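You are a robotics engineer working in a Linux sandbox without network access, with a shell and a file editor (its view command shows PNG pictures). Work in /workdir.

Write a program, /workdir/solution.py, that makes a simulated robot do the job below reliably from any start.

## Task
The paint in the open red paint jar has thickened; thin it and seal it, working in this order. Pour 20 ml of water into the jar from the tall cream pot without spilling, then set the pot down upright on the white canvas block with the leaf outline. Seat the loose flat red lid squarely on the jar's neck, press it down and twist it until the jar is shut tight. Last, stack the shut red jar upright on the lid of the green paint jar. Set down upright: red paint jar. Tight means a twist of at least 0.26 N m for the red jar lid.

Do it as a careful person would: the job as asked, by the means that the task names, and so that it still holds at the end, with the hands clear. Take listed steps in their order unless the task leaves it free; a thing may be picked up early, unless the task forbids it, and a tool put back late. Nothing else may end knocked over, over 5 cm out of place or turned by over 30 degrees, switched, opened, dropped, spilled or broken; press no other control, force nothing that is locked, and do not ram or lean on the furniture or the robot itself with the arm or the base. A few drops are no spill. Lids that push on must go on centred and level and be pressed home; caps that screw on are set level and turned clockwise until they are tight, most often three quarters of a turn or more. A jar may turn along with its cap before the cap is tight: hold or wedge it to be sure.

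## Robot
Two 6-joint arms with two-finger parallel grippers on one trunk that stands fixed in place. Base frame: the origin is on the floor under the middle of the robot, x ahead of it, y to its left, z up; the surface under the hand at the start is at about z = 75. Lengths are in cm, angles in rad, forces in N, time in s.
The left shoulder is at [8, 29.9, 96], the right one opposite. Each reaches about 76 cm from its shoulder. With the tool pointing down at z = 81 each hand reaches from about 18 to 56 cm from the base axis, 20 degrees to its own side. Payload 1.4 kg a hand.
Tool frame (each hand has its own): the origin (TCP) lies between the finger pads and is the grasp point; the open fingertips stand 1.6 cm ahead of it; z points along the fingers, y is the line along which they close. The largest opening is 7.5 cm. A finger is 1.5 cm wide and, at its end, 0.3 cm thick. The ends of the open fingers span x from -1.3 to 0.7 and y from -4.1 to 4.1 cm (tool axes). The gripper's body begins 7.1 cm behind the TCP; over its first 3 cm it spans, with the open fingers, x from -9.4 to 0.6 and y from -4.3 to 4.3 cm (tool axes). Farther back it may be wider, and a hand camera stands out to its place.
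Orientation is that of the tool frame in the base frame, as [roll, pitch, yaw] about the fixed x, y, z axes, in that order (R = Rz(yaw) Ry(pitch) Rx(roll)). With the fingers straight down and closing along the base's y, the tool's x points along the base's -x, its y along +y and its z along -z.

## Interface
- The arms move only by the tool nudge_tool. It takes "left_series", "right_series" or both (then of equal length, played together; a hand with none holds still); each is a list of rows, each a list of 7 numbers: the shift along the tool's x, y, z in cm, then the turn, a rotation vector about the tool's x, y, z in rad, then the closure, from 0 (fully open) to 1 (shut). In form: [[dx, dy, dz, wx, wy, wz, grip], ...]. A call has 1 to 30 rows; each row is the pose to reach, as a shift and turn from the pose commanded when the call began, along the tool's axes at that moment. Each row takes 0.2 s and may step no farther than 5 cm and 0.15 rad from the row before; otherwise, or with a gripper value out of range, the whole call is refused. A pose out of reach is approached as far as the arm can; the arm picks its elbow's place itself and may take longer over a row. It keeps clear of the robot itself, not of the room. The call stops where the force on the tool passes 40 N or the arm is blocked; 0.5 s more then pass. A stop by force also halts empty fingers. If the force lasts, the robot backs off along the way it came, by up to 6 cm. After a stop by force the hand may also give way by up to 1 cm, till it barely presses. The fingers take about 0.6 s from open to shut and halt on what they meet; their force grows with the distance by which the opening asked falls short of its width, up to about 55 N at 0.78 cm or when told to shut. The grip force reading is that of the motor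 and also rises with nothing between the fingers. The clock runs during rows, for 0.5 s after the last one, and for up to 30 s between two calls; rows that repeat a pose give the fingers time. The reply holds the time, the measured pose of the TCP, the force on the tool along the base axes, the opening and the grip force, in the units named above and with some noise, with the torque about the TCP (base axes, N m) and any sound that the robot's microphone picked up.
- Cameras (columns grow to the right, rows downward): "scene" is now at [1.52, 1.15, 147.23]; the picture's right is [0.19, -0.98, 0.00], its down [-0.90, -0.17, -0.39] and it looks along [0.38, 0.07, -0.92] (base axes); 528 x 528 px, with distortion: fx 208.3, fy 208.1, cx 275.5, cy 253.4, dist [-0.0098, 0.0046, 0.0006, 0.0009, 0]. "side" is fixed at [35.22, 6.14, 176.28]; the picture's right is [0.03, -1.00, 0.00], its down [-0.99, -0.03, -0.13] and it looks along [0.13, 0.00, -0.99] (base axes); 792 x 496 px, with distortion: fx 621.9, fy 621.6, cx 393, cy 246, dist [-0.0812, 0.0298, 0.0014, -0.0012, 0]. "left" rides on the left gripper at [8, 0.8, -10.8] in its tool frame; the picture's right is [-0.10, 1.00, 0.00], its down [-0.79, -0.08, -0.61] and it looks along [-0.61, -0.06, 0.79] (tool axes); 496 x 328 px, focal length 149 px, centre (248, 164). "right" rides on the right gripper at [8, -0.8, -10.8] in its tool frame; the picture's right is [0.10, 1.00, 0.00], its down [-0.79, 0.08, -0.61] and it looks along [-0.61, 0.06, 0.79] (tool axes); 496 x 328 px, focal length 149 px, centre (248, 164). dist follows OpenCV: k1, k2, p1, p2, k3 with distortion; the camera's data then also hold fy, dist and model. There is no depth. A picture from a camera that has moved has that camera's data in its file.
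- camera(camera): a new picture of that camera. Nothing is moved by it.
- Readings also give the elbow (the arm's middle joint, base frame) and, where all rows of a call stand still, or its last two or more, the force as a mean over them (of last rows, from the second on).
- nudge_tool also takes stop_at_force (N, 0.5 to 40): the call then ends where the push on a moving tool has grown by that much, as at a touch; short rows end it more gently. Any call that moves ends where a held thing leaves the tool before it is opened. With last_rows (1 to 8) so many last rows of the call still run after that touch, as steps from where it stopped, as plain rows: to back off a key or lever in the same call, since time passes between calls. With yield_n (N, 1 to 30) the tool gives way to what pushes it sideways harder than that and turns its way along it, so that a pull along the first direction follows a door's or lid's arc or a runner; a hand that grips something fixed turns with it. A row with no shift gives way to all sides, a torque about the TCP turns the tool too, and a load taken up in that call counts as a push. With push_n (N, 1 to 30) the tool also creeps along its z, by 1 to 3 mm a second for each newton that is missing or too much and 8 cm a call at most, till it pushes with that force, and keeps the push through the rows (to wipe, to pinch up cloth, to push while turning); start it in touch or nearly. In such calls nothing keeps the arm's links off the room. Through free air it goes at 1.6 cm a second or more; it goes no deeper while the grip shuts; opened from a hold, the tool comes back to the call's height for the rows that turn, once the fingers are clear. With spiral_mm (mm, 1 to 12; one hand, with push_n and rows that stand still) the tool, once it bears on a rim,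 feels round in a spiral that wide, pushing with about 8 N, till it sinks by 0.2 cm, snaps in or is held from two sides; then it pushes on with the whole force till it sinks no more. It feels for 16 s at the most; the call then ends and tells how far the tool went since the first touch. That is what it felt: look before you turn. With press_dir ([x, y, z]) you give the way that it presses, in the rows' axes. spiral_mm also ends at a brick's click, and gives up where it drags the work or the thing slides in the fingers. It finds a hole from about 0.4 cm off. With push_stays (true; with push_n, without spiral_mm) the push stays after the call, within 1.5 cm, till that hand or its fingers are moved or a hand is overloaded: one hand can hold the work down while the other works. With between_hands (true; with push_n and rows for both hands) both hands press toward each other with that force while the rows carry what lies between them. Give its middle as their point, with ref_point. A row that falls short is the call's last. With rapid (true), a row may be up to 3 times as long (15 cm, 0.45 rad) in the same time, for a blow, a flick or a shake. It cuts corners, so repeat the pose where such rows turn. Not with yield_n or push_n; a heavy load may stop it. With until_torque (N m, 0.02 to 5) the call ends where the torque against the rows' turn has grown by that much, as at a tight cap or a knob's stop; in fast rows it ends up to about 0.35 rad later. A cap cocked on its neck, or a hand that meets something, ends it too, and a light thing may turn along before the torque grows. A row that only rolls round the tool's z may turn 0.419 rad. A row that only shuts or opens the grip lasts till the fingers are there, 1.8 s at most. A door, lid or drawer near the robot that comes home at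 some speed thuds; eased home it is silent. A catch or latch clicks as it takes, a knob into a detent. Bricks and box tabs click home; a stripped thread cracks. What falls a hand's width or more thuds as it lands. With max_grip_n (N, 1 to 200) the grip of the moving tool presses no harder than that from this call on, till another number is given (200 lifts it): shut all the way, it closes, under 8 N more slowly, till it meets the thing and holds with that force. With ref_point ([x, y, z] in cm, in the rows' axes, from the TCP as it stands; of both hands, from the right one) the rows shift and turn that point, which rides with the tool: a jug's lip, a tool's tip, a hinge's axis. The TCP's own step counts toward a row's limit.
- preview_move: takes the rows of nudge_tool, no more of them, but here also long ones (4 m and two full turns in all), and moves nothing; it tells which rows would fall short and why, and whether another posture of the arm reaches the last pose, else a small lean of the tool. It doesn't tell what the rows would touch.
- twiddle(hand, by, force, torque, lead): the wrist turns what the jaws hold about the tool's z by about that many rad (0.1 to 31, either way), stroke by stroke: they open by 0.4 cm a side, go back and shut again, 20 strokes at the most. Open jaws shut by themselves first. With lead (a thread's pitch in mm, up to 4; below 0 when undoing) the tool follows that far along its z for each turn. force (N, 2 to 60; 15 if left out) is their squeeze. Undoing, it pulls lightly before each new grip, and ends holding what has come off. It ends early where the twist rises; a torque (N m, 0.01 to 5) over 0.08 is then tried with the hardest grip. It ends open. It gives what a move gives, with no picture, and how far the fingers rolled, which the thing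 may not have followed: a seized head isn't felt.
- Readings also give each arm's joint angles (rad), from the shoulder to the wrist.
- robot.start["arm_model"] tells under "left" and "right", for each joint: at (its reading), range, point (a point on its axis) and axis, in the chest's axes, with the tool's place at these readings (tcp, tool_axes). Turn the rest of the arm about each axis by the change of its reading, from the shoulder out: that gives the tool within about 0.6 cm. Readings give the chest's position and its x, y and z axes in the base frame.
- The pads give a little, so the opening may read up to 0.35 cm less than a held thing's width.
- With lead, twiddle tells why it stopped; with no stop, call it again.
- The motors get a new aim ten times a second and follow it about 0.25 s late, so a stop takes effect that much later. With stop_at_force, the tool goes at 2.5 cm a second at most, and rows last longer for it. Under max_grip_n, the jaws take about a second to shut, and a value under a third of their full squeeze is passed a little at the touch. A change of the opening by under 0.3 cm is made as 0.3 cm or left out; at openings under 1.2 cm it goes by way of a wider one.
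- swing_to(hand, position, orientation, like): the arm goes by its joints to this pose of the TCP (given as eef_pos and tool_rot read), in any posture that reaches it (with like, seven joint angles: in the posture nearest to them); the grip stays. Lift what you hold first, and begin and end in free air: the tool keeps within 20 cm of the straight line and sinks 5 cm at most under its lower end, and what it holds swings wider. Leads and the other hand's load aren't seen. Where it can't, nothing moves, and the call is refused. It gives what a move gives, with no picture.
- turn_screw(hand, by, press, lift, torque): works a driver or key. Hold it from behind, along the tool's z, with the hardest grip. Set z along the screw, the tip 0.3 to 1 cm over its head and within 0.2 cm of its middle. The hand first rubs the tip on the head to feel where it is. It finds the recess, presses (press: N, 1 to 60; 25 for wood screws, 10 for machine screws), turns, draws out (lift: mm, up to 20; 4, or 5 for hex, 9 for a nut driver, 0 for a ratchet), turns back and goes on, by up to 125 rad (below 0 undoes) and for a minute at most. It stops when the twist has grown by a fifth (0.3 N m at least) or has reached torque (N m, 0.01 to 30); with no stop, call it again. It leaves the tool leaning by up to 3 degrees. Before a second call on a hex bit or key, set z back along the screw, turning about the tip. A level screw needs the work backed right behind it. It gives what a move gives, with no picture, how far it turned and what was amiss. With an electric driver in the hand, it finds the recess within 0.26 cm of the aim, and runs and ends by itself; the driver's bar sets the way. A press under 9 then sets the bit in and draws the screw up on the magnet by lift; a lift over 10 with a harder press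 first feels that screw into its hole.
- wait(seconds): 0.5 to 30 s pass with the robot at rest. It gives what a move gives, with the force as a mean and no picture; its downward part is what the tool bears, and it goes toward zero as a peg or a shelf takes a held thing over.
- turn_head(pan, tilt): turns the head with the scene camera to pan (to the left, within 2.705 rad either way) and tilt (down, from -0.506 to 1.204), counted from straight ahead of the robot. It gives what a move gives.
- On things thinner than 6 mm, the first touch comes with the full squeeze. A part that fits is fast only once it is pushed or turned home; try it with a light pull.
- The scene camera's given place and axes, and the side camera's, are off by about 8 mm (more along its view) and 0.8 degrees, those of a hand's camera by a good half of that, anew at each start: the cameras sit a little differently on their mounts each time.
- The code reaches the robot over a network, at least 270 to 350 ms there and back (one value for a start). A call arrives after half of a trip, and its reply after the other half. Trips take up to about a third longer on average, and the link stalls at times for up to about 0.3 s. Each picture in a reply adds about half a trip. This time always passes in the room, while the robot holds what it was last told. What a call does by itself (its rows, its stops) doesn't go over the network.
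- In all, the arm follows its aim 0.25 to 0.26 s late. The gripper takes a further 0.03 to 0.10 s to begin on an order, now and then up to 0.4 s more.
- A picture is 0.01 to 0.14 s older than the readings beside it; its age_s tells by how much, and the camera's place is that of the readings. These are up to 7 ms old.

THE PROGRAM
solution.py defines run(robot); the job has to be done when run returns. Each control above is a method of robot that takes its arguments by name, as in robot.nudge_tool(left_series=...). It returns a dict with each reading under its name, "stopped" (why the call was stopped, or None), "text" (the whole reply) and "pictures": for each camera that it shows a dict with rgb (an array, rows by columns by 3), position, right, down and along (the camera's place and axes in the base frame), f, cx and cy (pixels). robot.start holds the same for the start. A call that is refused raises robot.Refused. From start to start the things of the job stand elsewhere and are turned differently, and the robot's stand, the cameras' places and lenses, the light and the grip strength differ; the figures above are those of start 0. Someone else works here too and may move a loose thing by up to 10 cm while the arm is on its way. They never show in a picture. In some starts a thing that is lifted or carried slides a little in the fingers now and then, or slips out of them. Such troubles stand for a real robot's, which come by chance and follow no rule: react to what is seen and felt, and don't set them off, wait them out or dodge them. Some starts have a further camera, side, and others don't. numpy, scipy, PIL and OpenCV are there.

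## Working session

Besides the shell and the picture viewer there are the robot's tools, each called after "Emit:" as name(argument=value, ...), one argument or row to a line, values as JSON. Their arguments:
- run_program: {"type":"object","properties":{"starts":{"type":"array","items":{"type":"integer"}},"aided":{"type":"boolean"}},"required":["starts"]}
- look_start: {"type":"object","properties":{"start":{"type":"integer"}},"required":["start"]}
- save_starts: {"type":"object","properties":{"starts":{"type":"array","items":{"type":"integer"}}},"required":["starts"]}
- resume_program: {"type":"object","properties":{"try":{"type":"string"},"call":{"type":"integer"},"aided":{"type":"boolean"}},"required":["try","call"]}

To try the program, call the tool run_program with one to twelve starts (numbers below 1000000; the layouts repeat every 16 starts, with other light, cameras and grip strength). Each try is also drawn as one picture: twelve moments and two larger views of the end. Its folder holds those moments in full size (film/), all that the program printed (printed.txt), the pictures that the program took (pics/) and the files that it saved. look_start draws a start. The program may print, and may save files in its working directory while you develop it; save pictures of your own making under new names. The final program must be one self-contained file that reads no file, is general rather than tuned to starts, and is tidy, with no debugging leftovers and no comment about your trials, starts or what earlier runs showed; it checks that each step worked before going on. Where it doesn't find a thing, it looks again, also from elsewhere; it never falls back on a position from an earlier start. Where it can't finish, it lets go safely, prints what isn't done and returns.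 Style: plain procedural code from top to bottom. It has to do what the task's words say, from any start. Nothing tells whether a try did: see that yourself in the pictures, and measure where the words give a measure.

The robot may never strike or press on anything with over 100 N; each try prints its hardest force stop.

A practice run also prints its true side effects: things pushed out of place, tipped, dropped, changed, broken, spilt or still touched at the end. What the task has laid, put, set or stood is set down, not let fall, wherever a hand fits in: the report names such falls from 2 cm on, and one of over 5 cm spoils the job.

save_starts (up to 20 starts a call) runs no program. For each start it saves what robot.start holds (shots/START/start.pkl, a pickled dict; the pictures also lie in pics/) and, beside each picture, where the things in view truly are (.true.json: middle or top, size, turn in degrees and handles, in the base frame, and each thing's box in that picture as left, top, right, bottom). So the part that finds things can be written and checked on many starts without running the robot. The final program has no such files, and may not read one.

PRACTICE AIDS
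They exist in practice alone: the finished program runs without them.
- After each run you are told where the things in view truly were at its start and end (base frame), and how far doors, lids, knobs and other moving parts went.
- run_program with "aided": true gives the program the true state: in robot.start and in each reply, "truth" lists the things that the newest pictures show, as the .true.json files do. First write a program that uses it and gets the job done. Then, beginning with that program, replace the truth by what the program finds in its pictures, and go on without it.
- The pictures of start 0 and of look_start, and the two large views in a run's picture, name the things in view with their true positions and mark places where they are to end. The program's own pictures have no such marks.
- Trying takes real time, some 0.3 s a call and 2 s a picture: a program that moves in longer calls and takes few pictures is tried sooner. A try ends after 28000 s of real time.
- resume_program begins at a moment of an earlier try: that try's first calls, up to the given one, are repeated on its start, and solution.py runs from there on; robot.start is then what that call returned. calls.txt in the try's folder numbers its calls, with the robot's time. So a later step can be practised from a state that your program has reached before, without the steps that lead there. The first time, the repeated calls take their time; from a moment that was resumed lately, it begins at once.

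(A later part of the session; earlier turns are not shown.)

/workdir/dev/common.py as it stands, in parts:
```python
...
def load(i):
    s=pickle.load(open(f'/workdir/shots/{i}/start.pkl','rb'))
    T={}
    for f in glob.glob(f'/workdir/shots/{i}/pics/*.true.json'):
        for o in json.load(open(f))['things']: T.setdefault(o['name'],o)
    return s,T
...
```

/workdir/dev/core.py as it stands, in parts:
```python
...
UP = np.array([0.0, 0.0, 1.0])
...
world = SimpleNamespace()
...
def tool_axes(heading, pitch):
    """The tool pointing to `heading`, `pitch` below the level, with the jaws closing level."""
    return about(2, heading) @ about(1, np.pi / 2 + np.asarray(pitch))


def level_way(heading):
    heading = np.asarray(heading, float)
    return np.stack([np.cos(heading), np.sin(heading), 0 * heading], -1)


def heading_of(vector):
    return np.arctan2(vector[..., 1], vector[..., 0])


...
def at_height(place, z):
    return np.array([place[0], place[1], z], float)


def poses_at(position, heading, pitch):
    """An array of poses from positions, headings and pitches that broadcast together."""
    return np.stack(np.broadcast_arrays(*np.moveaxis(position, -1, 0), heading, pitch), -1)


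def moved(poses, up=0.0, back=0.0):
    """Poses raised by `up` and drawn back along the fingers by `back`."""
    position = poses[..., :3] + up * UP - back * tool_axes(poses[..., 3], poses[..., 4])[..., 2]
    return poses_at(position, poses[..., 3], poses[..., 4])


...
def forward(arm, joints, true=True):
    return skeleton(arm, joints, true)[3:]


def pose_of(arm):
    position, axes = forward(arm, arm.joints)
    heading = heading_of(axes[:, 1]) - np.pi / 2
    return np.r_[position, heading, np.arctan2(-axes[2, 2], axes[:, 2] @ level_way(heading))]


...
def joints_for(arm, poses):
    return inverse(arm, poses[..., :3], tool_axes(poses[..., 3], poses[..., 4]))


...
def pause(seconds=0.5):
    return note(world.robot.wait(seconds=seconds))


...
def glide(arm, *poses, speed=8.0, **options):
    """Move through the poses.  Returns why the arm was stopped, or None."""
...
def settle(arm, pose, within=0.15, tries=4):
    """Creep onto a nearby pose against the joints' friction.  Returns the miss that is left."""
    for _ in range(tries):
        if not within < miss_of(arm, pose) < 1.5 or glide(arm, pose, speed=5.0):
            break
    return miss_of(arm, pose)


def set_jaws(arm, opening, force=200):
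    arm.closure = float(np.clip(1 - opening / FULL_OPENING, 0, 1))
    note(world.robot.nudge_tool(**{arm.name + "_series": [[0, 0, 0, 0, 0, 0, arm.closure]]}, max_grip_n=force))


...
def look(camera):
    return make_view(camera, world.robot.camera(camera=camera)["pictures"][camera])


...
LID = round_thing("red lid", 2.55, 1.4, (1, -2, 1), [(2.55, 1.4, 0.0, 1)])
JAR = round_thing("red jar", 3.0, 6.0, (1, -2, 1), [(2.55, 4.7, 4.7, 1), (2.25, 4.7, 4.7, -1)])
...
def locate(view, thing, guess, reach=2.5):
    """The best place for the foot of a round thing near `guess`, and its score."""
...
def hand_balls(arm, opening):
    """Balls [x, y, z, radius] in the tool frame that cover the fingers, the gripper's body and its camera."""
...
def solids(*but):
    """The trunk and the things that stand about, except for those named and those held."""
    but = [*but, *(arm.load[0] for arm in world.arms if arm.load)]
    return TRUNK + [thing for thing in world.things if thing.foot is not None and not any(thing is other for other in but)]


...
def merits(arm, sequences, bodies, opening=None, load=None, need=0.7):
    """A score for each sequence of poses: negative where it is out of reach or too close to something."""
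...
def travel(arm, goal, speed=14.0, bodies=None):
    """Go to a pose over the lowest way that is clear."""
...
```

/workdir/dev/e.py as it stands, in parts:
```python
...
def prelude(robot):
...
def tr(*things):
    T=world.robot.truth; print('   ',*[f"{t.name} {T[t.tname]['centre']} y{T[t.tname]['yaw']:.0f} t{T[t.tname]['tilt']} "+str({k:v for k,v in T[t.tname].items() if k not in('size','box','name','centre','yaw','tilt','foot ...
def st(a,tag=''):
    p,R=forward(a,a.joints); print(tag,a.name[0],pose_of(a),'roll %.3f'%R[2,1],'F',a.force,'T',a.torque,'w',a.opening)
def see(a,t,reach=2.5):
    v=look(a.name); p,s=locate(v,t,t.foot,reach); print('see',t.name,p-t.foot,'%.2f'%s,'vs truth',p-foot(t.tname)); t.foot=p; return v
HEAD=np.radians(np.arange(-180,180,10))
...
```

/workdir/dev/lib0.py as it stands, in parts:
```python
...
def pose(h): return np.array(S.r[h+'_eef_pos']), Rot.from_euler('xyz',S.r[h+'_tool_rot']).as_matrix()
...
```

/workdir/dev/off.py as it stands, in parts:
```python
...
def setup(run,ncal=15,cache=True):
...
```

```bash
cd /workdir/dev; cat p4_plan.py p5_pour.py; echo ------; cat x0.py; echo -----; cat devwrap.py; echo ----; cat build.sh; echo ----; cat off.py
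```

```text
# ---------------------------------------------------------------- keeping clear

def solid(foot, height, radius=0.0, half=(0.0, 0.0), yaw=0.0):
    """An upright box with rounded corners; without `half` sizes, a cylinder."""
    return SimpleNamespace(foot=np.array(foot, float), height=height, radius=radius, half=half, yaw=yaw)


TRUNK = [solid((4, 0, 83), 6.5, half=(10, 42)), solid((0, 0, 0), 160, 5),
         solid((6, 30, 83), 18, 5.5), solid((6, -30, 83), 18, 5.5)]


def gap_to(body, points):
    """Signed distance of points from a solid."""
    local = (points - body.foot) @ about(2, body.yaw)
    aside = length(np.maximum(abs(local[..., :2]) - body.half, 0)) - body.radius
    over = abs(local[..., 2] - body.height / 2) - body.height / 2
    return np.hypot(np.maximum(aside, 0), np.maximum(over, 0)) + np.minimum(np.maximum(aside, over), 0)


def hand_balls(arm, opening):
    """Balls [x, y, z, radius] in the tool frame that cover the fingers, the gripper's body and its camera."""
    balls = []
    for z, back, radius in ((1.3, -0.6, 0.3), (0, -1.1, 0.4), (-1.5, -2.4, 0.6), (-3, -3.9, 0.8), (-4.5, -5.4, 1.1), (-6.2, -7.8, 1.4)):
        balls += [(x, side * (opening / 2 + radius), z, radius)
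                  for x in np.linspace(0.65 - radius, back, 2 + int(-back / 2)) for side in (1, -1)]
    balls += [(x, y, -8.6, 1.7) for x in (-8, -5.6, -3.2, -0.8) for y in (-3, 0, 3)]
    balls += [(-4.4, 0, z, 3.4) for z in (-12, -15.5, -19)]
    return np.array(balls + [(1, 0, -12.5, 1.2), (4.5, 0, -12.5, 1.2), (8.8, -0.8 * arm.sign, -11.8, 2.2)])


def load_balls(thing, grip):
    """Small balls along the wall of a round thing held at `grip` (its foot and axes in the tool frame)."""
    wall = np.array([(thing.radius - 0.3) * way + z * UP
                     for way in AROUND[::4] for z in np.linspace(0.3, thing.height - 0.3, 2 + int(thing.height / 3))])
    return np.c_[grip[0] + wall @ grip[1].T, np.full(len(wall), 0.3)]


def arm_balls(arm, joints, opening=None, load=None):
    """Centres and radii of balls that cover the forearm, the hand and what it holds, for one posture or many."""
    elbow, forearm_end, wrist, position, axes = skeleton(arm, joints)
    balls = hand_balls(arm, arm.opening if opening is None else opening)
    if load or arm.load:
        balls = np.r_[balls, load_balls(*(load or arm.load))]
    links = [a + part * (b - a) for a, b in ((elbow, forearm_end), (forearm_end, wrist)) for part in (0.25, 0.5, 0.75, 1)]
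    centres = np.concatenate([np.stack(links, -2), position[..., None, :] + balls[:, :3] @ np.swapaxes(axes, -1, -2)], -2)
    return centres, np.r_[[4.5] * len(links), balls[:, 3]]


def solids(*but):
    """The trunk and the things that stand about, except for those named and those held."""
    but = [*but, *(arm.load[0] for arm in world.arms if arm.load)]
    return TRUNK + [thing for thing in world.things if thing.foot is not None and not any(thing is other for other in but)]


def clearance(arm, joints, bodies, opening=None, load=None, other=None):
    """The least gap (up to 4 cm) between the arm and the table, the solids and the other arm."""
    centres, radii = arm_balls(arm, joints, opening, load)
    gaps = centres[..., 2] - TABLE + np.where(radii < 0.5, 2.0, 0.0)
    for body in bodies:
        gaps = np.minimum(gaps, gap_to(body, centres))
    if other is None:
        mate = world.left if arm is world.right else world.right
        other = arm_balls(mate, mate.joints)
    near = centres.reshape(-1, 3)
    mates = other[0].reshape(-1, 3), np.resize(other[1], other[0][..., 0].size)
    gaps = np.minimum(gaps, (cdist(near, mates[0]) - mates[1]).min(1).reshape(gaps.shape) - 1)
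    return np.minimum((gaps - radii).min(-1), 4.0)


def merits(arm, sequences, bodies, opening=None, load=None, need=0.7):
    """A score for each sequence of poses: negative where it is out of reach or too close to something."""
    joints, room = joints_for(arm, sequences)
    room = room.min(-1)
    scores = np.full(room.shape, -9.0)
    reached = room > 0.04
    if reached.any():
        gaps = clearance(arm, joints[reached], bodies, opening, load).min(-1)
        scores[reached] = np.where(gaps > need, np.minimum(gaps, 3) / 3 + np.minimum(room[reached], 0.3) / 0.3, -9)
    return scores


def travel(arm, goal, speed=14.0, bodies=None):
    """Go to a pose over the lowest way that is clear."""
    here, bodies, ways = pose_of(arm), solids() if bodies is None else bodies, []
    for rise in (0, 2, 4, 7, 10, 14, 18):
        z = min(here[2], goal[2]) + rise
        over = [moved(here, up=max(z - here[2], 0)), moved(goal, up=max(z - goal[2], 0))]
        path, room = joints_for(arm, route(arm, [here, *over, goal]))
        gaps = clearance(arm, path, bodies)
        to_ends = np.minimum(gaps[0] + 0.4 * np.arange(len(gaps)), gaps[-1] + 0.4 * np.arange(len(gaps))[::-1])
        if room[1:].min() > min(0, room[0]) - 0.01:
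            ways.append((min((gaps - np.minimum(to_ends - 0.5, 2.0)).min(), 0), -rise, over))
    if not ways or max(ways)[0] < -1.2:
        raise Trouble(f"the {arm.name} hand has no clear way to {np.round(goal[:3], 1)}")
    return glide(arm, *max(ways)[2], goal, speed=speed)


# ---------------------------------------------------------------- pouring

def pouring_poses(jar_foot, heading, grip_pitch, grip_height, tilt):
    """Poses that tip the pot forward by `tilt`, its lip low over the jar's mouth and its wall clear of the jar."""
    stem = POT.height - grip_height
    ahead = -0.8 - 3.2 * np.clip(1 - tilt / 0.6, 0, 1) - stem * np.sin(tilt) - POT.radius * np.cos(tilt)
    up = JAR.height + 1.1 + 6 * np.cos(tilt) ** 3 - stem * np.cos(tilt) + POT.radius * np.sin(tilt)
    return poses_at(jar_foot + ahead[..., None] * level_way(heading) + up[..., None] * UP, heading, grip_pitch + tilt)


def watching_pose(arm, jar_foot, other):
    """A pose from which the arm's camera sees into the jar past the balls of the `other` arm, or None."""
    side, distance, rise, askew, pitch = [grid.ravel() for grid in np.meshgrid(
        HEADINGS, (18, 21, 24, 27, 30), (0.45, 0.6), (-0.9, -0.7, 0.7, 0.9), (0.6, 0.8, 1.0))]
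    target = jar_foot + 3.5 * UP
    sight = np.cos(rise)[:, None] * level_way(side) - np.sin(rise)[:, None] * UP
    axes = tool_axes(side + askew, pitch)
    poses = poses_at(target - distance[:, None] * sight - axes @ arm.mount[0], side + askew, pitch)
    ray = (sight[:, None] @ axes @ arm.mount[1])[:, 0]
    joints, room = joints_for(arm, poses)
    centres, radii = other[0].reshape(-1, 3), np.resize(other[1], other[0][..., 0].size)
    costs = distance * ray[:, 2] + 20 * np.maximum(0.25 - room, 0)
    usable = np.flatnonzero((room > 0.06) & (abs(ray[:, 0] / ray[:, 2]) < 1.3) & (abs(ray[:, 1] / ray[:, 2] + 0.5) < 0.3))
    for n in usable[np.argsort(costs[usable])]:
        marks = jar_foot + 2.7 * AROUND[::6] + 2.5 * UP
        lines = np.linspace(marks, target - distance[n] * sight[n], 20)[1:].reshape(-1, 3)
        hidden = min((cdist(lines, centres) - radii).min(), *(gap_to(body, lines).min() for body in solids(JAR))) < 0.8
        if not hidden and clearance(arm, joints[n], solids(), other=other) > 1.5:
            return poses[n]
    return None


------

def go(arm,p,speed=16):
    q,room=joints_for(arm,np.array(p,float))
    if room<0.0: print('no reach',p,room); return False
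    follow(arm,timed(arm,np.linspace(arm.joints,q,12),speed)); return True
def parkpose(a): return np.array([22,-a.sign*44,98,-a.sign*0.7,1.25])
def park(a): go(a,parkpose(a))
def prelude(robot):
    world.robot=robot; world.head_error=np.zeros(6)
    world.left,world.right=world.arms=[make_arm(n,robot.start) for n in('left','right')]
    for a in world.arms:
        p=pose_of(a)
        if p[2]<95: go(a,p+[-3,0,7,0,0])
        park(a)
    note(robot.turn_head(pan=0,tilt=1.0))
    views=[look('scene')]
    for a in world.arms:
        for r,bearing,rel,pitch,z in [(34,.35,0,1.45,93),(40,.6,.95,1.3,91),(38,.75,-.95,1.4,92),(53,.7,0,.95,91),(41,.6,-.8,.9,91),(42,.5,.7,.9,91),(42,.85,0,1.5,90)]:
            b=a.sign*bearing
            p=at_height(a.base+r*level_way(b),z)
            if go(a,[*p,b+a.sign*rel,pitch]): pause(); views.append(look(a.name))
        park(a)
    calibrate(views)
    world.things=[LID,JAR,POT,GREEN,CANVAS]
    for t,n in zip(world.things,('red jar lid','red paint jar','brush pot','green paint jar','leaf canvas block')):
        t.tname=n; t.foot=foot(n)
    CANVAS.yaw=np.radians(robot.truth['leaf canvas block']['yaw'])
    for t in (LID,POT,GREEN): t.foot=locate(views[0],t,t.foot)[0]
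    JAR.foot+=LID.foot-foot(LID.tname)
def foot(n):
    o=world.robot.truth[n]; return at_height(o['centre'],o['foot_top_z'][0])
def tr(*things):
    T=world.robot.truth; print('   ',*[f"{t.name} {T[t.tname]['centre']} y{T[t.tname]['yaw']:.0f} t{T[t.tname]['tilt']} "+str({k:v for k,v in T[t.tname].items() if k not in('size','box','name','centre','yaw','tilt','foot_top_z')} or '') for t in things])
def st(a,tag=''):
    p,R=forward(a,a.joints); print(tag,a.name[0],pose_of(a),'roll %.3f'%R[2,1],'F',a.force,'T',a.torque,'w',a.opening)
def see(a,t,reach=2.5):
    v=look(a.name); p,s=locate(v,t,t.foot,reach); print('see',t.name,p-t.foot,'%.2f'%s,'vs truth',p-foot(t.tname)); t.foot=p; return v
HEAD=np.radians(np.arange(-180,180,10))
-----


# ================= dev wrapper: record / replay =================
import pickle as _pk, traceback as _tb, os as _os, time as _tm
class _Rec:
    def __init__(s, robot, replay=None):
        s.r=robot; s.log=[]; s.Refused=robot.Refused; s.start=robot.start; s.old=[]
        if replay:
            D=_pk.load(open(f'/workdir/runs/{replay[0]}/log.pkl','rb')); s.start=D['start']; s.old=D['log'][:replay[1]]
        s.truth={o['name']:o for o in s.start.get('truth',[])}
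    def __getattr__(s,name):
        def call(**kw):
            k=len(s.log)
            if k<len(s.old):
                e=s.old[k]
                if e['name']!=name: raise SystemExit(f'replay mismatch at {k+1}: {name} vs {e["name"]}')
                r=e['reply']
            else:
                try: r=getattr(s.r,name)(**kw)
                except s.Refused as x: r=x.args; print('  REFUSED',name,x)
            s.log.append(dict(name=name,kw=kw,reply=r))
            if isinstance(r,tuple): raise s.Refused(*r)
            for o in r.get('truth',[]): s.truth[o['name']]=o
            if k>=len(s.old):
                if r.get('stopped'): print(f'  [{k+1}] STOPPED',r['stopped'])
                for key in r:
                    if key not in _KNOWN and not any(key.endswith(e) for e in _ENDS): print(f'  [{k+1}]',key,':',r[key])
            return r
        return call
_KNOWN={'stopped','text','time_s','chest position','chest axes','head pan, tilt','truth','pictures','taken'}
_ENDS=('_eef_pos','_tool_rot','_ft_force','_ft_torque','_gripper_width','_gripper_force','joint angles','_elbow','mean force',"z of")
_main=globals().get('experiment') or run
def run(robot):
    import builtins
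    np.set_printoptions(precision=2,suppress=True,linewidth=200)
    rec=_Rec(robot,globals().get('REPLAY')); t=_tm.process_time()
    globals()['print']=lambda *a,**k: len(rec.log)>=len(rec.old) and builtins.print(f'#{len(rec.log)}',*a,**k)
    try: _main(rec)
    finally:
        _pk.dump(dict(start=rec.start,log=rec.log),open('log.pkl','wb')); print('cpu',round(_tm.process_time()-t))
----
#!/bin/bash
# build.sh [experiment.py]  -> dev build ; build.sh final -> clean build
cd /workdir/dev; cat p[0-9]_*.py > core.py
if [ "$1" = final ]; then cp core.py ../solution.py; else cat core.py $1 devwrap.py > ../solution.py; fi
python3 -m py_compile ../solution.py; rm -rf ../__pycache__
----
# offline helpers
import core,pickle,os,numpy as np,cv2
from core import *
from common import crop
np.set_printoptions(precision=2,suppress=True,linewidth=200)
def setup(run,ncal=15,cache=True):
    D=pickle.load(open(f'/workdir/runs/{run}/log.pkl','rb'))
    world.head_error=np.zeros(6); world.left,world.right=world.arms=[make_arm(n,D['start']) for n in('left','right')]
    V=[]; T={o['name']:o for o in D['start'].get('truth',[])}
    for k,e in enumerate(D['log']):
        if e['name']=='camera':
            v=make_view(e['kw']['camera'],e['reply']['pictures'][e['kw']['camera']]); v.call=k+1
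            T=dict(T); T.update({o['name']:o for o in e['reply'].get('truth',[])}); v.truth=T; V.append(v)
    f=f'/workdir/dev/cache/{run}.pkl'; os.makedirs('/workdir/dev/cache',exist_ok=True)
    if cache and os.path.exists(f): apply_errors(pickle.load(open(f,'rb')),[])
    else:
        calibrate(V[:ncal])
        pickle.dump(np.r_[np.concatenate([np.r_[a.offsets,a.sag,a.mount[0]-a.read_mount[0],turn_vector(a.mount[1]@a.read_mount[1].T)] for a in world.arms]),world.head_error],open(f,'wb'))
    for v in V: place_view(v)
    return D,V,T
def save(rows,name='m.png'):
    rows=[np.hstack(r) for r in rows]; w=max(r.shape[1] for r in rows)
    cv2.imwrite('/workdir/dev/'+name,np.vstack([cv2.copyMakeBorder(r,0,0,0,w-r.shape[1],0) for r in rows])[:,:,::-1])
def zoom(v,P,r,size,pts=(),im=None):
    c=project(v,np.asarray(P,float)) if len(P)==3 else np.array(P); out=crop(v.rgb if im is None else im,c,r,size)
    for Q,col in pts:
        for u in project(v,np.asarray(Q,float)).reshape(-1,2): cv2.circle(out,tuple(np.round((u-c+r)*size/(2*r)).astype(int).tolist()),1,col,-1)
    return out
def circ(c,r,z,n=40): return at_height(c,z)+r*level_way(np.arange(n)*2*np.pi/n)
```

```bash
cd /workdir/dev; cat e6.py; echo ------; cat e7.py; echo -----; cat common.py; cat mont.py; cat t10.py; ls /workdir/runs
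```

```text
REPLAY=('010_start13',88)
def experiment(robot):
    prelude(robot); print('END PRELUDE')
    a=world.left
    G=poses_at(LID.foot+1.95*UP,HEAD,np.pi/2); m=merits(a,np.stack([moved(G,6),G],1),solids(LID),6.5); print(m)
    g=G[m.argmax()]; travel(a,moved(g,6)); pause(); see(a,LID); g[:3]=LID.foot+1.95*UP
    set_jaws(a,6.5)
    glide(a,moved(g,3),g,speed=5); print(settle(a,g)); st(a,'at lid'); see(a,LID)
    set_jaws(a,0); st(a,'grip'); look('left'); tr(LID)
    glide(a,moved(g,8)); pause(); st(a,'up'); look('left'); tr(LID)
    g=poses_at(JAR.foot+9*UP,heading_of(JAR.foot-a.base)+1.6,np.pi/2)
    glide(a,g); settle(a,g); st(a,'over'); see(a,JAR); tr(LID,JAR)
    g=moved(g,5); g[:3]+=3*level_way(g[3]); g[3]+=.2; glide(a,g); pause(); v=see(a,JAR)
    p,R=forward(a,v.joints); f,s=locate(v,LID,p-1.9*UP,1.0); off=R.T@(f-p); print('in hand',off,s)
    g=poses_at(JAR.foot+(6.5+1.9)*UP-at_height(f-p,0),g[3],np.pi/2)
    glide(a,g); print(settle(a,g,.08)); st(a,'over'); look('left'); tr(LID,JAR)
    glide(a,moved(g,-1.3),speed=2); st(a,'down'); look('left'); tr(LID,JAR)
    robot.nudge_tool(left_series=[[0,0,0,0,0,0,1]]*8,push_n=10); pause(); st(a,'pushed'); look('left'); tr(LID,JAR)
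    for k in range(6):
        g[2]=pose_of(a)[2]; g[3]-=.6
        glide(a,g,speed=16,push_n=10,until_torque=.4); st(a,'tw'); look('left'); tr(LID,JAR)
    print(robot.log[-2]['reply']['text'])
    set_jaws(a,6.6); g[3]+=3.0; g[2]=pose_of(a)[2]; glide(a,moved(g,.1),speed=16); settle(a,g); set_jaws(a,0); st(a,'regrip'); look('left'); tr(LID,JAR)
    for k in range(10):
        g[2]=pose_of(a)[2]; g[3]-=.3
        glide(a,g,speed=8,push_n=28); pause(); st(a,'tw'); look('left'); tr(LID,JAR)
------
REPLAY=('014_start13',122)
def experiment(robot):
    prelude(robot); a=world.right; L=world.left
    G=poses_at(POT.foot+5.5*UP,HEADINGS,.7); core=solid(POT.foot,10,2.4)
    m=merits(a,np.stack([moved(G,back=8),moved(G,back=4),G],1),solids(POT)+[core],7.5); m-=.1*abs(wrapped(HEADINGS-heading_of(POT.foot-a.base))); 
    g=G[m.argmax()]; k=moved(g,8,8); k[4]=.9; travel(a,k); pause(); see(a,POT); g[:3]=POT.foot+5.5*UP; glide(a,moved(g,back=8))
    glide(a,moved(g,back=4.5),speed=5); settle(a,moved(g,back=4.5),.1); look('right'); glide(a,moved(g,back=2),g,speed=4); print(settle(a,g)); st(a,'at pot'); look('right'); tr(POT)
    set_jaws(a,0); st(a,'grip'); look('right'); tr(POT)
    p,R=forward(a,a.joints); a.load=(POT,(R.T@(-5.5*UP),R.T))
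    a.weight=3; glide(a,moved(g,3),speed=4); st(a,'up'); print(a.aim-a.joints,a.droop); settle(a,moved(g,3)); pause(); st(a,'up'); print((a.aim-a.joints)*100,a.droop*100); look('right'); tr(POT)
    t=np.linspace(0,1.5,11); b=heading_of(JAR.foot-a.base)
    h0,k=[x.ravel() for x in np.meshgrid(np.arange(-1.5,1.6,.1),(0,.25,.5))]
    H=b+h0[:,None]+np.sign(h0)[:,None]*k[:,None]*t
    P=pouring_poses(JAR.foot,H,.7,5.5,t); m=merits(a,P,solids(JAR))
    for n in np.argsort(-m)[:12]:
        w=watching_pose(L,JAR.foot,arm_balls(a,joints_for(a,P[n,4:])[0])) if m[n]>0 else None
        print(h0[n],k[n],m[n],w)
        if w is not None: break
    pour=lambda t: pouring_poses(JAR.foot,b+h0[n]+np.sign(h0[n])*k[n]*t,.7,5.5,np.array(t))
    travel(L,w); pause(); see(L,JAR)
    travel(a,pour(0),speed=6); st(a,'ready'); look('left'); tr(POT,JAR)
    glide(a,*P[n,1:5],speed=4); settle(a,pour(.6)); st(a,'t .6'); look('left'); tr(POT,JAR); print('PRE')
    for t in np.r_[np.arange(.7,1.11,.1),np.arange(1.14,1.39,.03)]:
        glide(a,pour(t),speed=3); pause(1.5); look('left')
    glide(a,pour(1.2),pour(.8),pour(.4),pour(0),speed=4); look('left'); print('BACK')
    travel(a,np.array([48,-20,84,.2,.7]),speed=8)
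    for side,d,rise,askew,pitch in [(-1.9,16,.8,0,1.0),(-1.9,18,.45,0,.8),(.4,17,.8,-.4,1.0),(.4,20,.3,-.6,.68),(.4,20,.05,-.7,.68)]:
        R=tool_axes(side+askew,pitch); cam=JAR.foot+3*UP-d*(np.cos(rise)*level_way(side)-np.sin(rise)*UP)
        try: travel(L,poses_at(cam-R@L.mount[0],side+askew,pitch)); pause(); look('left')
        except Trouble as e: print(e)
    travel(L,parkpose(L)); p=np.array([45,-22,88,1.3,.7]); travel(a,p); glide(a,p+[0,0,0,.3,1.7]); pause(6)
-----
import json,pickle,glob,os,numpy as np
def load(i):
    s=pickle.load(open(f'/workdir/shots/{i}/start.pkl','rb'))
    T={}
    for f in glob.glob(f'/workdir/shots/{i}/pics/*.true.json'):
        for o in json.load(open(f))['things']: T.setdefault(o['name'],o)
    return s,T
import cv2
def proj(p,P):
    P=np.atleast_2d(np.asarray(P,float))-np.asarray(p['position'])
    z=P@np.asarray(p['along']); x=P@np.asarray(p['right'])/z; y=P@np.asarray(p['down'])/z
    if 'dist' in p:
        k1,k2,p1,p2,k3=p['dist']; r2=x*x+y*y; g=1+k1*r2+k2*r2*r2+k3*r2**3
        x,y=x*g+2*p1*x*y+p2*(r2+2*x*x), y*g+p1*(r2+2*y*y)+2*p2*x*y
    return np.stack([p['f']*x+p['cx'],p.get('fy',p['f'])*y+p['cy']],1)
def crop(im,c,r,size):
    M=np.array([[2*r/size,0,c[0]-r],[0,2*r/size,c[1]-r]])
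    return cv2.warpAffine(im,M,(size,size),flags=cv2.INTER_CUBIC|cv2.WARP_INVERSE_MAP)
import sys,glob,cv2,numpy as np
# mont.py run pattern cols scale [first last]
run,pat,cols,sc=sys.argv[1],sys.argv[2],int(sys.argv[3]),float(sys.argv[4])
fs=sorted(f for p in pat.split(',') for f in glob.glob(f'/workdir/runs/{run}/pics/{p}.png'))
if len(sys.argv)>5: fs=[f for f in fs if int(sys.argv[5])<=int(f.split('/')[-1].split('_')[0])<=int(sys.argv[6])]
ims=[]
for f in fs:
    im=cv2.resize(cv2.imread(f),None,fx=sc,fy=sc,interpolation=cv2.INTER_CUBIC if sc>1 else cv2.INTER_AREA)
    cv2.putText(im,f.split('/')[-1][:-4],(3,14),0,0.5,(255,255,0),1); ims.append(im)
H=max(i.shape[0] for i in ims); Wd=max(i.shape[1] for i in ims)
ims=[cv2.copyMakeBorder(i,0,H-i.shape[0],0,Wd-i.shape[1],0) for i in ims]
while len(ims)%cols: ims.append(np.zeros_like(ims[0]))
cv2.imwrite('/workdir/dev/m.png',np.vstack([np.hstack(ims[k:k+cols]) for k in range(0,len(ims),cols)]))
print(len(fs))
from off import *
import sys
D,V,T=setup(sys.argv[1]); vs=[v for v in V if v.camera=='left' and v.call>=int(sys.argv[2])]
c=at_height(T['red paint jar']['centre'],79.5)+[0,-.5,0]
ims=[zoom(v,c,62,260,im=np.clip(v.rgb*1.25,0,255).astype(np.uint8))[::-1,::-1].copy() for v in vs]
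for im,v in zip(ims,vs): cv2.putText(im,str(v.call),(2,14),0,.5,(0,255,255))
save([ims[k:k+6] for k in range(0,len(ims),6)])
002_start0
003_start0
003_start3
004_start0
005_start0
005_start5
005_start6
006_start0
007_start0
007_start1
007_start5
007_start6
008_start13
009_start13
010_start13
011_start13
012_start13
013_start13
014_start13
015_start13
016_start13
017_start13
018_start13
019_start13
020_start13
021_start13
```

```bash
cd /workdir/dev; ./build.sh final; cat > t13.py <<'E'
from off import *
D,V,T=setup('010_start13')
L,R=world.left,world.right
def balls(arm,pose,op):
    b=hand_balls(arm,op); A=tool_axes(pose[3],pose[4]); return pose[:3]+b[:,:3]@A.T,b[:,3]
rel=np.radians(np.arange(-180,181,20))
print('rel   ',np.degrees(rel).astype(int))
for pitch in (0.1,.2,.3,.4):
  for h in (1.5,2.2):
    hb=balls(R,np.array([0,0,h,0,pitch]),6.0); out=[]
    for r in rel:
        cb=balls(L,np.array([0,0,6.6,r,np.pi/2]),5.1)
        out.append((cdist(hb[0],cb[0])-hb[1][:,None]-cb[1]).min())
    print(pitch,h,np.round(out,1),'low',round((hb[0][:,2]-hb[1]).min(),1))
# reach of holder vs pitch, z
for z in (82,84,87,90,94):
  for pitch in (.1,.2,.3,.4):
    s=''
    for rel in (0,.4,.8,1.2):
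        r=np.arange(20,80.); P=poses_at(at_height(R.base,z)+r[:,None]*level_way(.6),.6+rel,pitch); ok=r[joints_for(R,P)[1]>.06]
        s+=f' | {rel}: '+(f'{ok.min():.0f}-{ok.max():.0f}' if len(ok) else '-')
    print(z,pitch,s)
for z in (82,88,92,96):
    r=np.arange(15,80.); P=poses_at(at_height(L.base,z)+r[:,None]*level_way(-.6),-.6,np.pi/2); 
    print(z,[ (rel,r[joints_for(L,P+[0,0,0,rel,0])[1]>.06][[0,-1]].tolist()) for rel in (0,.8,1.6,1.9)])
E
python3 t13.py
```

```text
calibration: 105 pairs of pictures agree within 0.50 px
rel    [-180 -160 -140 -119 -100  -80  -59  -40  -20    0   20   40   59   80  100  119  140  160  180]
0.1 1.5 [-1.1 -0.6 -1.2 -0.7 -1.   0.2  0.6  0.7  0.7  0.8  0.7  0.7  0.6  0.2 -1.  -0.7 -1.2 -0.6 -1.1] low -8.3
0.1 2.2 [-1.6 -0.8 -1.4 -0.9 -1.5  0.   0.3  0.3  0.3  0.4  0.3  0.3  0.3  0.  -1.5 -0.9 -1.4 -0.8 -1.6] low -7.6
0.2 1.5 [-1.2 -1.3 -2.  -1.8 -1.7 -0.8  0.1  0.3  0.4  0.6  0.4  0.3  0.1 -0.8 -1.7 -1.8 -2.  -1.3 -1.2] low -7.0
0.2 2.2 [-1.5 -1.4 -1.8 -1.9 -2.2 -0.9  0.   0.2  0.1  0.2  0.1  0.2  0.  -0.9 -2.2 -1.9 -1.8 -1.4 -1.5] low -6.3
0.3 1.5 [-1.8 -1.7 -1.9 -2.2 -1.5 -1.8 -0.8 -0.4  0.1  0.5  0.1 -0.4 -0.8 -1.8 -1.5 -2.2 -1.9 -1.7 -1.8] low -5.6
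0.3 2.2 [-2.  -2.1 -2.6 -2.3 -1.7 -1.7 -0.8 -0.5 -0.   0.  -0.  -0.5 -0.8 -1.7 -1.7 -2.3 -2.6 -2.1 -2. ] low -4.9
0.4 1.5 [-1.9 -2.  -1.9 -2.5 -2.3 -2.2 -1.6 -1.  -0.5  0.2 -0.5 -1.  -1.6 -2.2 -2.3 -2.5 -1.9 -2.  -1.9] low -4.2
0.4 2.2 [-2.  -2.6 -2.  -2.8 -2.5 -1.7 -1.6 -1.3 -0.5 -0.1 -0.5 -1.3 -1.6 -1.7 -2.5 -2.8 -2.  -2.6 -2. ] low -3.5
82 0.1  | 0: 53-76 | 0.4: 51-74 | 0.8: 26-70 | 1.2: 62-62
82 0.2  | 0: 47-75 | 0.4: 44-74 | 0.8: 21-69 | 1.2: 35-60
82 0.3  | 0: 40-74 | 0.4: 35-73 | 0.8: 20-69 | 1.2: 31-59
82 0.4  | 0: 33-73 | 0.4: 31-72 | 0.8: 20-67 | 1.2: 26-59
84 0.1  | 0: 51-76 | 0.4: 49-74 | 0.8: 26-70 | 1.2: 62-62
84 0.2  | 0: 45-75 | 0.4: 41-74 | 0.8: 21-69 | 1.2: 35-60
84 0.3  | 0: 36-75 | 0.4: 32-73 | 0.8: 20-69 | 1.2: 31-59
84 0.4  | 0: 33-73 | 0.4: 31-72 | 0.8: 20-67 | 1.2: 26-58
87 0.1  | 0: 48-76 | 0.4: 45-75 | 0.8: 26-70 | 1.2: 62-62
87 0.2  | 0: 39-76 | 0.4: 33-74 | 0.8: 21-70 | 1.2: 35-60
87 0.3  | 0: 34-74 | 0.4: 32-73 | 0.8: 20-68 | 1.2: 31-59
87 0.4  | 0: 32-73 | 0.4: 29-72 | 0.8: 20-67 | 1.2: 26-58
90 0.1  | 0: 42-76 | 0.4: 38-75 | 0.8: 26-70 | 1.2: 62-62
90 0.2  | 0: 35-75 | 0.4: 32-74 | 0.8: 21-69 | 1.2: 35-60
90 0.3  | 0: 33-74 | 0.4: 30-73 | 0.8: 20-68 | 1.2: 31-58
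90 0.4  | 0: 30-73 | 0.4: 26-71 | 0.8: 20-67 | 1.2: 26-57
94 0.1  | 0: 35-76 | 0.4: 32-74 | 0.8: 26-70 | 1.2: -
94 0.2  | 0: 32-75 | 0.4: 29-73 | 0.8: 21-69 | 1.2: 35-59
94 0.3  | 0: 28-74 | 0.4: 20-72 | 0.8: 20-67 | 1.2: 31-57
94 0.4  | 0: 20-72 | 0.4: 20-70 | 0.8: 20-66 | 1.2: 26-56
82 [(0, [15.0, 47.0]), (0.8, [15.0, 49.0]), (1.6, [15.0, 52.0]), (1.9, [15.0, 53.0])]
88 [(0, [15.0, 45.0]), (0.8, [15.0, 46.0]), (1.6, [15.0, 49.0]), (1.9, [15.0, 51.0])]
92 [(0, [15.0, 42.0]), (0.8, [15.0, 44.0]), (1.6, [15.0, 47.0]), (1.9, [15.0, 48.0])]
96 [(0, [15.0, 38.0]), (0.8, [15.0, 39.0]), (1.6, [15.0, 42.0]), (1.9, [15.0, 44.0])]
```

```bash
cd /workdir/dev; tail -5 /workdir/runs/010_start13/calls.txt; sed -n 84,92p /workdir/runs/010_start13/calls.txt | cut -c1-150; cat > e8.py <<'E'
REPLAY=('010_start13',88)
def experiment(robot):
    prelude(robot); print('END PRELUDE')
    a=world.left; b=world.right
    G=poses_at(LID.foot+1.95*UP,HEAD,np.pi/2); m=merits(a,np.stack([moved(G,6),G],1),solids(LID),6.5); print(m)
    g=G[m.argmax()]; travel(a,moved(g,6)); pause(); see(a,LID); g[:3]=LID.foot+1.95*UP
    set_jaws(a,6.5)
    glide(a,moved(g,3),g,speed=5); print(settle(a,g)); st(a,'at lid'); see(a,LID)
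    set_jaws(a,0); st(a,'grip'); look('left'); tr(LID)
    glide(a,moved(g,8)); pause(); st(a,'up'); look('left'); tr(LID)
    g=poses_at(JAR.foot+9*UP,heading_of(JAR.foot-a.base)+1.6,np.pi/2)
    glide(a,g); settle(a,g); st(a,'over'); see(a,JAR); tr(LID,JAR)
    g=moved(g,5); g[:3]+=3*level_way(g[3]); g[3]+=.2; glide(a,g); pause(); v=see(a,JAR)
    p,R=forward(a,v.joints); f,s=locate(v,LID,p-1.9*UP,1.0); off=R.T@(f-p); print('in hand',off,s)
    g=poses_at(JAR.foot+(6.5+1.9)*UP-at_height(f-p,0),g[3],np.pi/2)
    glide(a,g); print(settle(a,g,.08)); st(a,'over'); look('left'); tr(LID,JAR)
    glide(a,moved(g,-1.3),speed=2); st(a,'down'); look('left'); tr(LID,JAR)
    robot.nudge_tool(left_series=[[0,0,0,0,0,0,1]]*8,push_n=10); pause(); st(a,'pushed'); look('left'); tr(LID,JAR)
    for k in range(6):
        g[2]=pose_of(a)[2]; g[3]-=.6
        glide(a,g,speed=16,push_n=10,until_torque=.4); st(a,'tw'); look('left'); tr(LID,JAR)
    print('NEW')
    set_jaws(a,6.6); g[3]+=2.0; g[2]=pose_of(a)[2]; glide(a,moved(g,.1),speed=16); settle(a,g); set_jaws(a,0); st(a,'regrip'); look('left'); tr(LID,JAR)
    g[3]-=1.6; glide(a,g,speed=16,push_n=10); st(a,'tw'); look('left'); tr(LID,JAR)
    g=pose_of(a); g[4]=np.pi/2; a.weight=1.5; glide(a,moved(g,4),speed=4); st(a,'lift'); look('left'); tr(LID,JAR)
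    F=np.array([38,3,84.]); h=heading_of(F-b.base)-.4
    g=poses_at(F+6.6*UP,h,np.pi/2); print(joints_for(a,g)[1],joints_for(a,g+[0,0,0,.5,0])[1]); glide(a,g); settle(a,g); st(a,'meet'); look('left'); tr(LID,JAR)
    k=poses_at(F+1.7*UP,h,.25); print(joints_for(b,np.stack([moved(k,back=8),k]))[1])
    JAR.foot=LID.foot=None
    travel(b,moved(k,back=9)); pause(); look('right'); look('scene')
    glide(b,moved(k,back=4.5),speed=5); settle(b,moved(k,back=4.5)); look('right'); glide(b,k,speed=4); print(settle(b,k)); st(b,'at jar'); look('right'); look('left'); look('scene'); tr(LID,JAR)
    set_jaws(b,0); st(b,'grip'); st(a); look('right'); tr(LID,JAR); print('HELD')
    for n in range(6):
        g[3]-=.1; glide(a,g,speed=4); pause(); st(a,'tw'); st(b); look('left'); tr(LID,JAR)
E
cat x0.py e8.py > e.py; ./build.sh e.py
```

```text
84 163.9 s camera
85 166.4 s nudge_tool
86 166.7 s camera
87 169.3 s nudge_tool
88 169.6 s camera
84 163.9 s camera
85 166.4 s nudge_tool
86 166.7 s camera
87 169.3 s nudge_tool
88 169.6 s camera
```

Emit:
resume_program(
  try="010_start13",
  call=88,
  aided=true,
)

```text
start 13: the program crashed; ended at 209 s after 11 calls; force stops 0; side effects: jar red is still touched; picture: runs/022_start13/film.png
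truly, at the start (base frame, cm): brush pot middle [40.4, -11.2, 80.0], turned -41.0 degrees; red paint jar middle [37.1, 8.5, 78.0], turned -173.0 degrees; leaf canvas block middle [34.2, -31.2, 75.8], turned 76.0 degrees; green paint jar middle [58.0, -9.3, 78.0], turned -45.0 degrees; red jar lid middle [37.0, -1.3, 75.7], turned 180.0 degrees; green jar lid middle [58.0, -9.3, 80.6], turned -45.0 degrees
truly, at the end (base frame, cm): brush pot middle [40.4, -11.2, 80.0], turned -41.0 degrees; red paint jar middle [37.6, 4.6, 87.5], turned -133.0 degrees; leaf canvas block middle [34.2, -31.2, 75.8], turned 76.0 degrees; green paint jar middle [58.0, -9.3, 78.0], turned -45.0 degrees; red jar lid middle [37.8, 4.5, 90.2], turned 68.0 degrees; green jar lid middle [58.0, -9.3, 80.6], turned -45.0 degrees; yellow jar lid middle [68.0, -10.5, 80.6], turned -36.0 degrees; yellow paint jar middle [68.0, -10.5, 78.0], turned -36.0 degrees; juice cup middle [68.6, -21.0, 79.9], turned 180.0 degrees
#88     red lid [37.1, 8.3, 80.7] y20 t1  red jar [37.1, 8.3, 78.0] y179 t1 
#88 NEW
#91 regrip l [36.92  7.78 79.35 -0.43  1.57] roll -0.011 F [ 2.6 -2.8  0.2] T [ 0.05  0.05 -0.02] w 5.77
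#92     red lid [37.2, 8.4, 80.7] y20 t0  red jar [37.2, 8.4, 78.0] y178 t0 
#93 tw l [36.56  7.25 79.27 -2.02  1.55] roll 0.006 F [ 0.  -4.2 12. ] T [0.   0.25 0.12] w 5.77
#94     red lid [36.4, 7.7, 80.8] y-71 t1  red jar [36.4, 7.6, 78.0] y87 t1 
#95 lift l [36.23  8.11 81.32 -2.03  1.6 ] roll -0.030 F [ 0.2  0.3 -3.3] T [-0.03 -0.01 -0.03] w 5.77
#96     red lid [36.2, 8.5, 82.7] y-71 t2  red jar [36.2, 8.6, 79.9] y87 t2 
#96 0.2477460132465048 0.30566516255567433
#98 meet l [37.28  3.84 88.87  0.41  1.6 ] roll 0.052 F [ 4.  -3.7  0.4] T [-0.03  0.05 -0.07] w 5.77
#99     red lid [37.8, 4.5, 90.2] y68 t4  red jar [37.6, 4.6, 87.5] y-133 t4 
#99 [0.37 0.41]
#99 cpu 11
Traceback (most recent call last):
  File "solution.py", line 719, in run
    try: _main(rec)
         ~~~~~^^^^^
  File "solution.py", line 677, in experiment
    travel(b,moved(k,back=9)); pause(); look('right'); look('scene')
    ~~~~~~^^^^^^^^^^^^^^^^^^^
  File "solution.py", line 574, in travel
    raise Trouble(f"the {arm.name} hand has no clear way to {np.round(goal[:3], 1)}")
<run_path>.Trouble: the right hand has no clear way to [30.  -0.4 87.9]
```

```bash
cd /workdir/dev; cat > lg.py <<'E'
import sys,pickle,numpy as np
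np.set_printoptions(precision=2,suppress=True,linewidth=220)
D=pickle.load(open(f'/workdir/runs/{sys.argv[1]}/log.pkl','rb'))
arms=sys.argv[4].split(',') if len(sys.argv)>4 else ['left','right']
for k in range(int(sys.argv[2]),min(int(sys.argv[3]),len(D['log']))+1):
    e=D['log'][k-1]; r=e['reply']
    if e['name']=='camera' or isinstance(r,tuple): continue
    s=f"{k} {e['name'][:5]} t{r['time_s']:.1f} "
    for key,v in e['kw'].items(): s+=(f"{key[0]}[{len(v)}]{np.array(v[-1])} " if key.endswith('series') else f'{key}={v} ')
    for a in arms: s+=f"| {np.array(r[a+'_eef_pos'])} F{np.array(r[a+'_ft_force'])} T{np.array(r[a+'_ft_torque'])} w{r[a+'_gripper_width']} "
    print(s)
E
python3 lg.py 022_start13 83 98 left; python3 lg.py 011_start13 85 96 left
```

```text
83 nudge t163.6 l[8][-0.02  0.06 -0.29 -0.01 -0.01  0.61  1.  ] push_n=10 until_torque=0.4 | [37.04  8.69 81.92] F[ 2.6 -2.1 13.1] T[-0.15  0.23  0.1 ] w4.93 
85 nudge t166.4 l[8][-0.02  0.03 -0.25 -0.01 -0.    0.62  1.  ] push_n=10 until_torque=0.4 | [37.13  8.79 81.89] F[ 0.7 -1.2 13.6] T[-0.18  0.35  0.08] w4.93 
87 nudge t169.3 l[8][-0.03 -0.02 -0.19  0.   -0.02  0.61  1.  ] push_n=10 until_torque=0.4 | [37.26  8.8  81.77] F[-0.4 -2.1 12.6] T[0.   0.47 0.05] w4.93 
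89 nudge t181.9 l[1][0.   0.   0.   0.   0.   0.   0.12] max_grip_n=200 | [37.28  8.89 81.9 ] F[ 0.2 -1.2 -0.3] T[0.06 0.   0.04] w6.64 
90 nudge t186.9 l[21][-0.21 -0.01 -0.28  0.02 -0.   -2.02  0.12] | [37.04  8.77 79.43] F[-1.6  0.9  1.3] T[ 0.03 -0.06 -0.04] w6.64 
91 nudge t188.7 l[1][0. 0. 0. 0. 0. 0. 1.] max_grip_n=200 | [37.05  8.76 79.43] F[ 2.6 -2.8  0.2] T[ 0.05  0.05 -0.02] w5.77 
93 nudge t193.4 l[17][ 0.9   0.39 -1.13  0.    0.04  1.61  1.  ] push_n=10 | [36.69  8.45 79.34] F[ 0.  -4.2 12. ] T[0.   0.25 0.12] w5.77 
95 nudge t196.3 l[8][-0.08  0.37 -5.07 -0.02  0.02 -0.    1.  ] | [36.35  9.3  81.43] F[ 0.2  0.3 -3.3] T[-0.03 -0.01 -0.03] w5.77 
97 nudge t203.5 l[30][-1.93  1.07 -4.04  0.05  0.03 -1.54  1.  ] | [36.95  6.76 86.11] F[-2.9  1.  -2.2] T[-0.02 -0.01 -0.08] w5.77 
98 nudge t207.9 l[18][-0.96 -1.25 -3.54  0.   -0.   -0.91  1.  ] | [37.59  4.85 88.9 ] F[ 4.  -3.7  0.4] T[-0.03  0.05 -0.07] w5.77 
85 nudge t166.4 l[8][ 0.04  0.    0.02  0.   -0.    0.61  1.  ] push_n=10 until_torque=0.4 | [37.13  8.79 81.89] F[ 0.7 -1.2 13.6] T[-0.18  0.35  0.08] w4.93 
87 nudge t169.3 l[8][ 0.08  0.03  0.1   0.   -0.01  0.6   1.  ] push_n=10 until_torque=0.4 | [37.26  8.8  81.77] F[-0.4 -2.1 12.6] T[0.   0.47 0.05] w4.93 
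89 nudge t182.4 l[1][0.   0.   0.   0.   0.   0.   0.12] max_grip_n=200 | [37.28  8.84 81.9 ] F[-2.   1.1  1.2] T[ 0.02  0.02 -0.01] w6.64 
90 nudge t189.3 l[30][ 0.    0.25  0.    0.01  0.   -2.98  0.12] | [37.31  8.64 79.08] F[-0.4 -0.3  0.5] T[ 0.   -0.05 -0.03] w6.64 
91 nudge t190.3 l[1][ 0.31  0.2  -2.56 -0.01 -0.   -0.04  0.12] | [36.71  8.88 81.66] F[ 0.4 -0.3 -2.9] T[-0.01  0.    0.  ] w6.64 
92 nudge t191.3 l[1][-0.19 -0.42  0.25  0.01 -0.   -0.    0.12] | [37.17  8.53 81.75] F[-5.5  3.   0.2] T[-0.02 -0.01 -0.03] w6.64 
93 nudge t193.0 l[1][0. 0. 0. 0. 0. 0. 1.] max_grip_n=200 | [37.25  8.48 81.82] F[ 0.  -0.1  0. ] T[-0.04  0.04 -0.03] w4.96 
95 nudge t195.9 l[8][ 0.23  0.37  0.52 -0.02  0.01  0.31  1.  ] push_n=28 | [37.19  8.43 81.66] F[-2.9  3.5 20.8] T[ 0.47 -0.09  0.07] w4.96 
96 wait t197.2 seconds=0.5 | [37.19  8.42 81.66] F[-2.3  1.1 21. ] T[0.48 0.01 0.08] w4.96 
```

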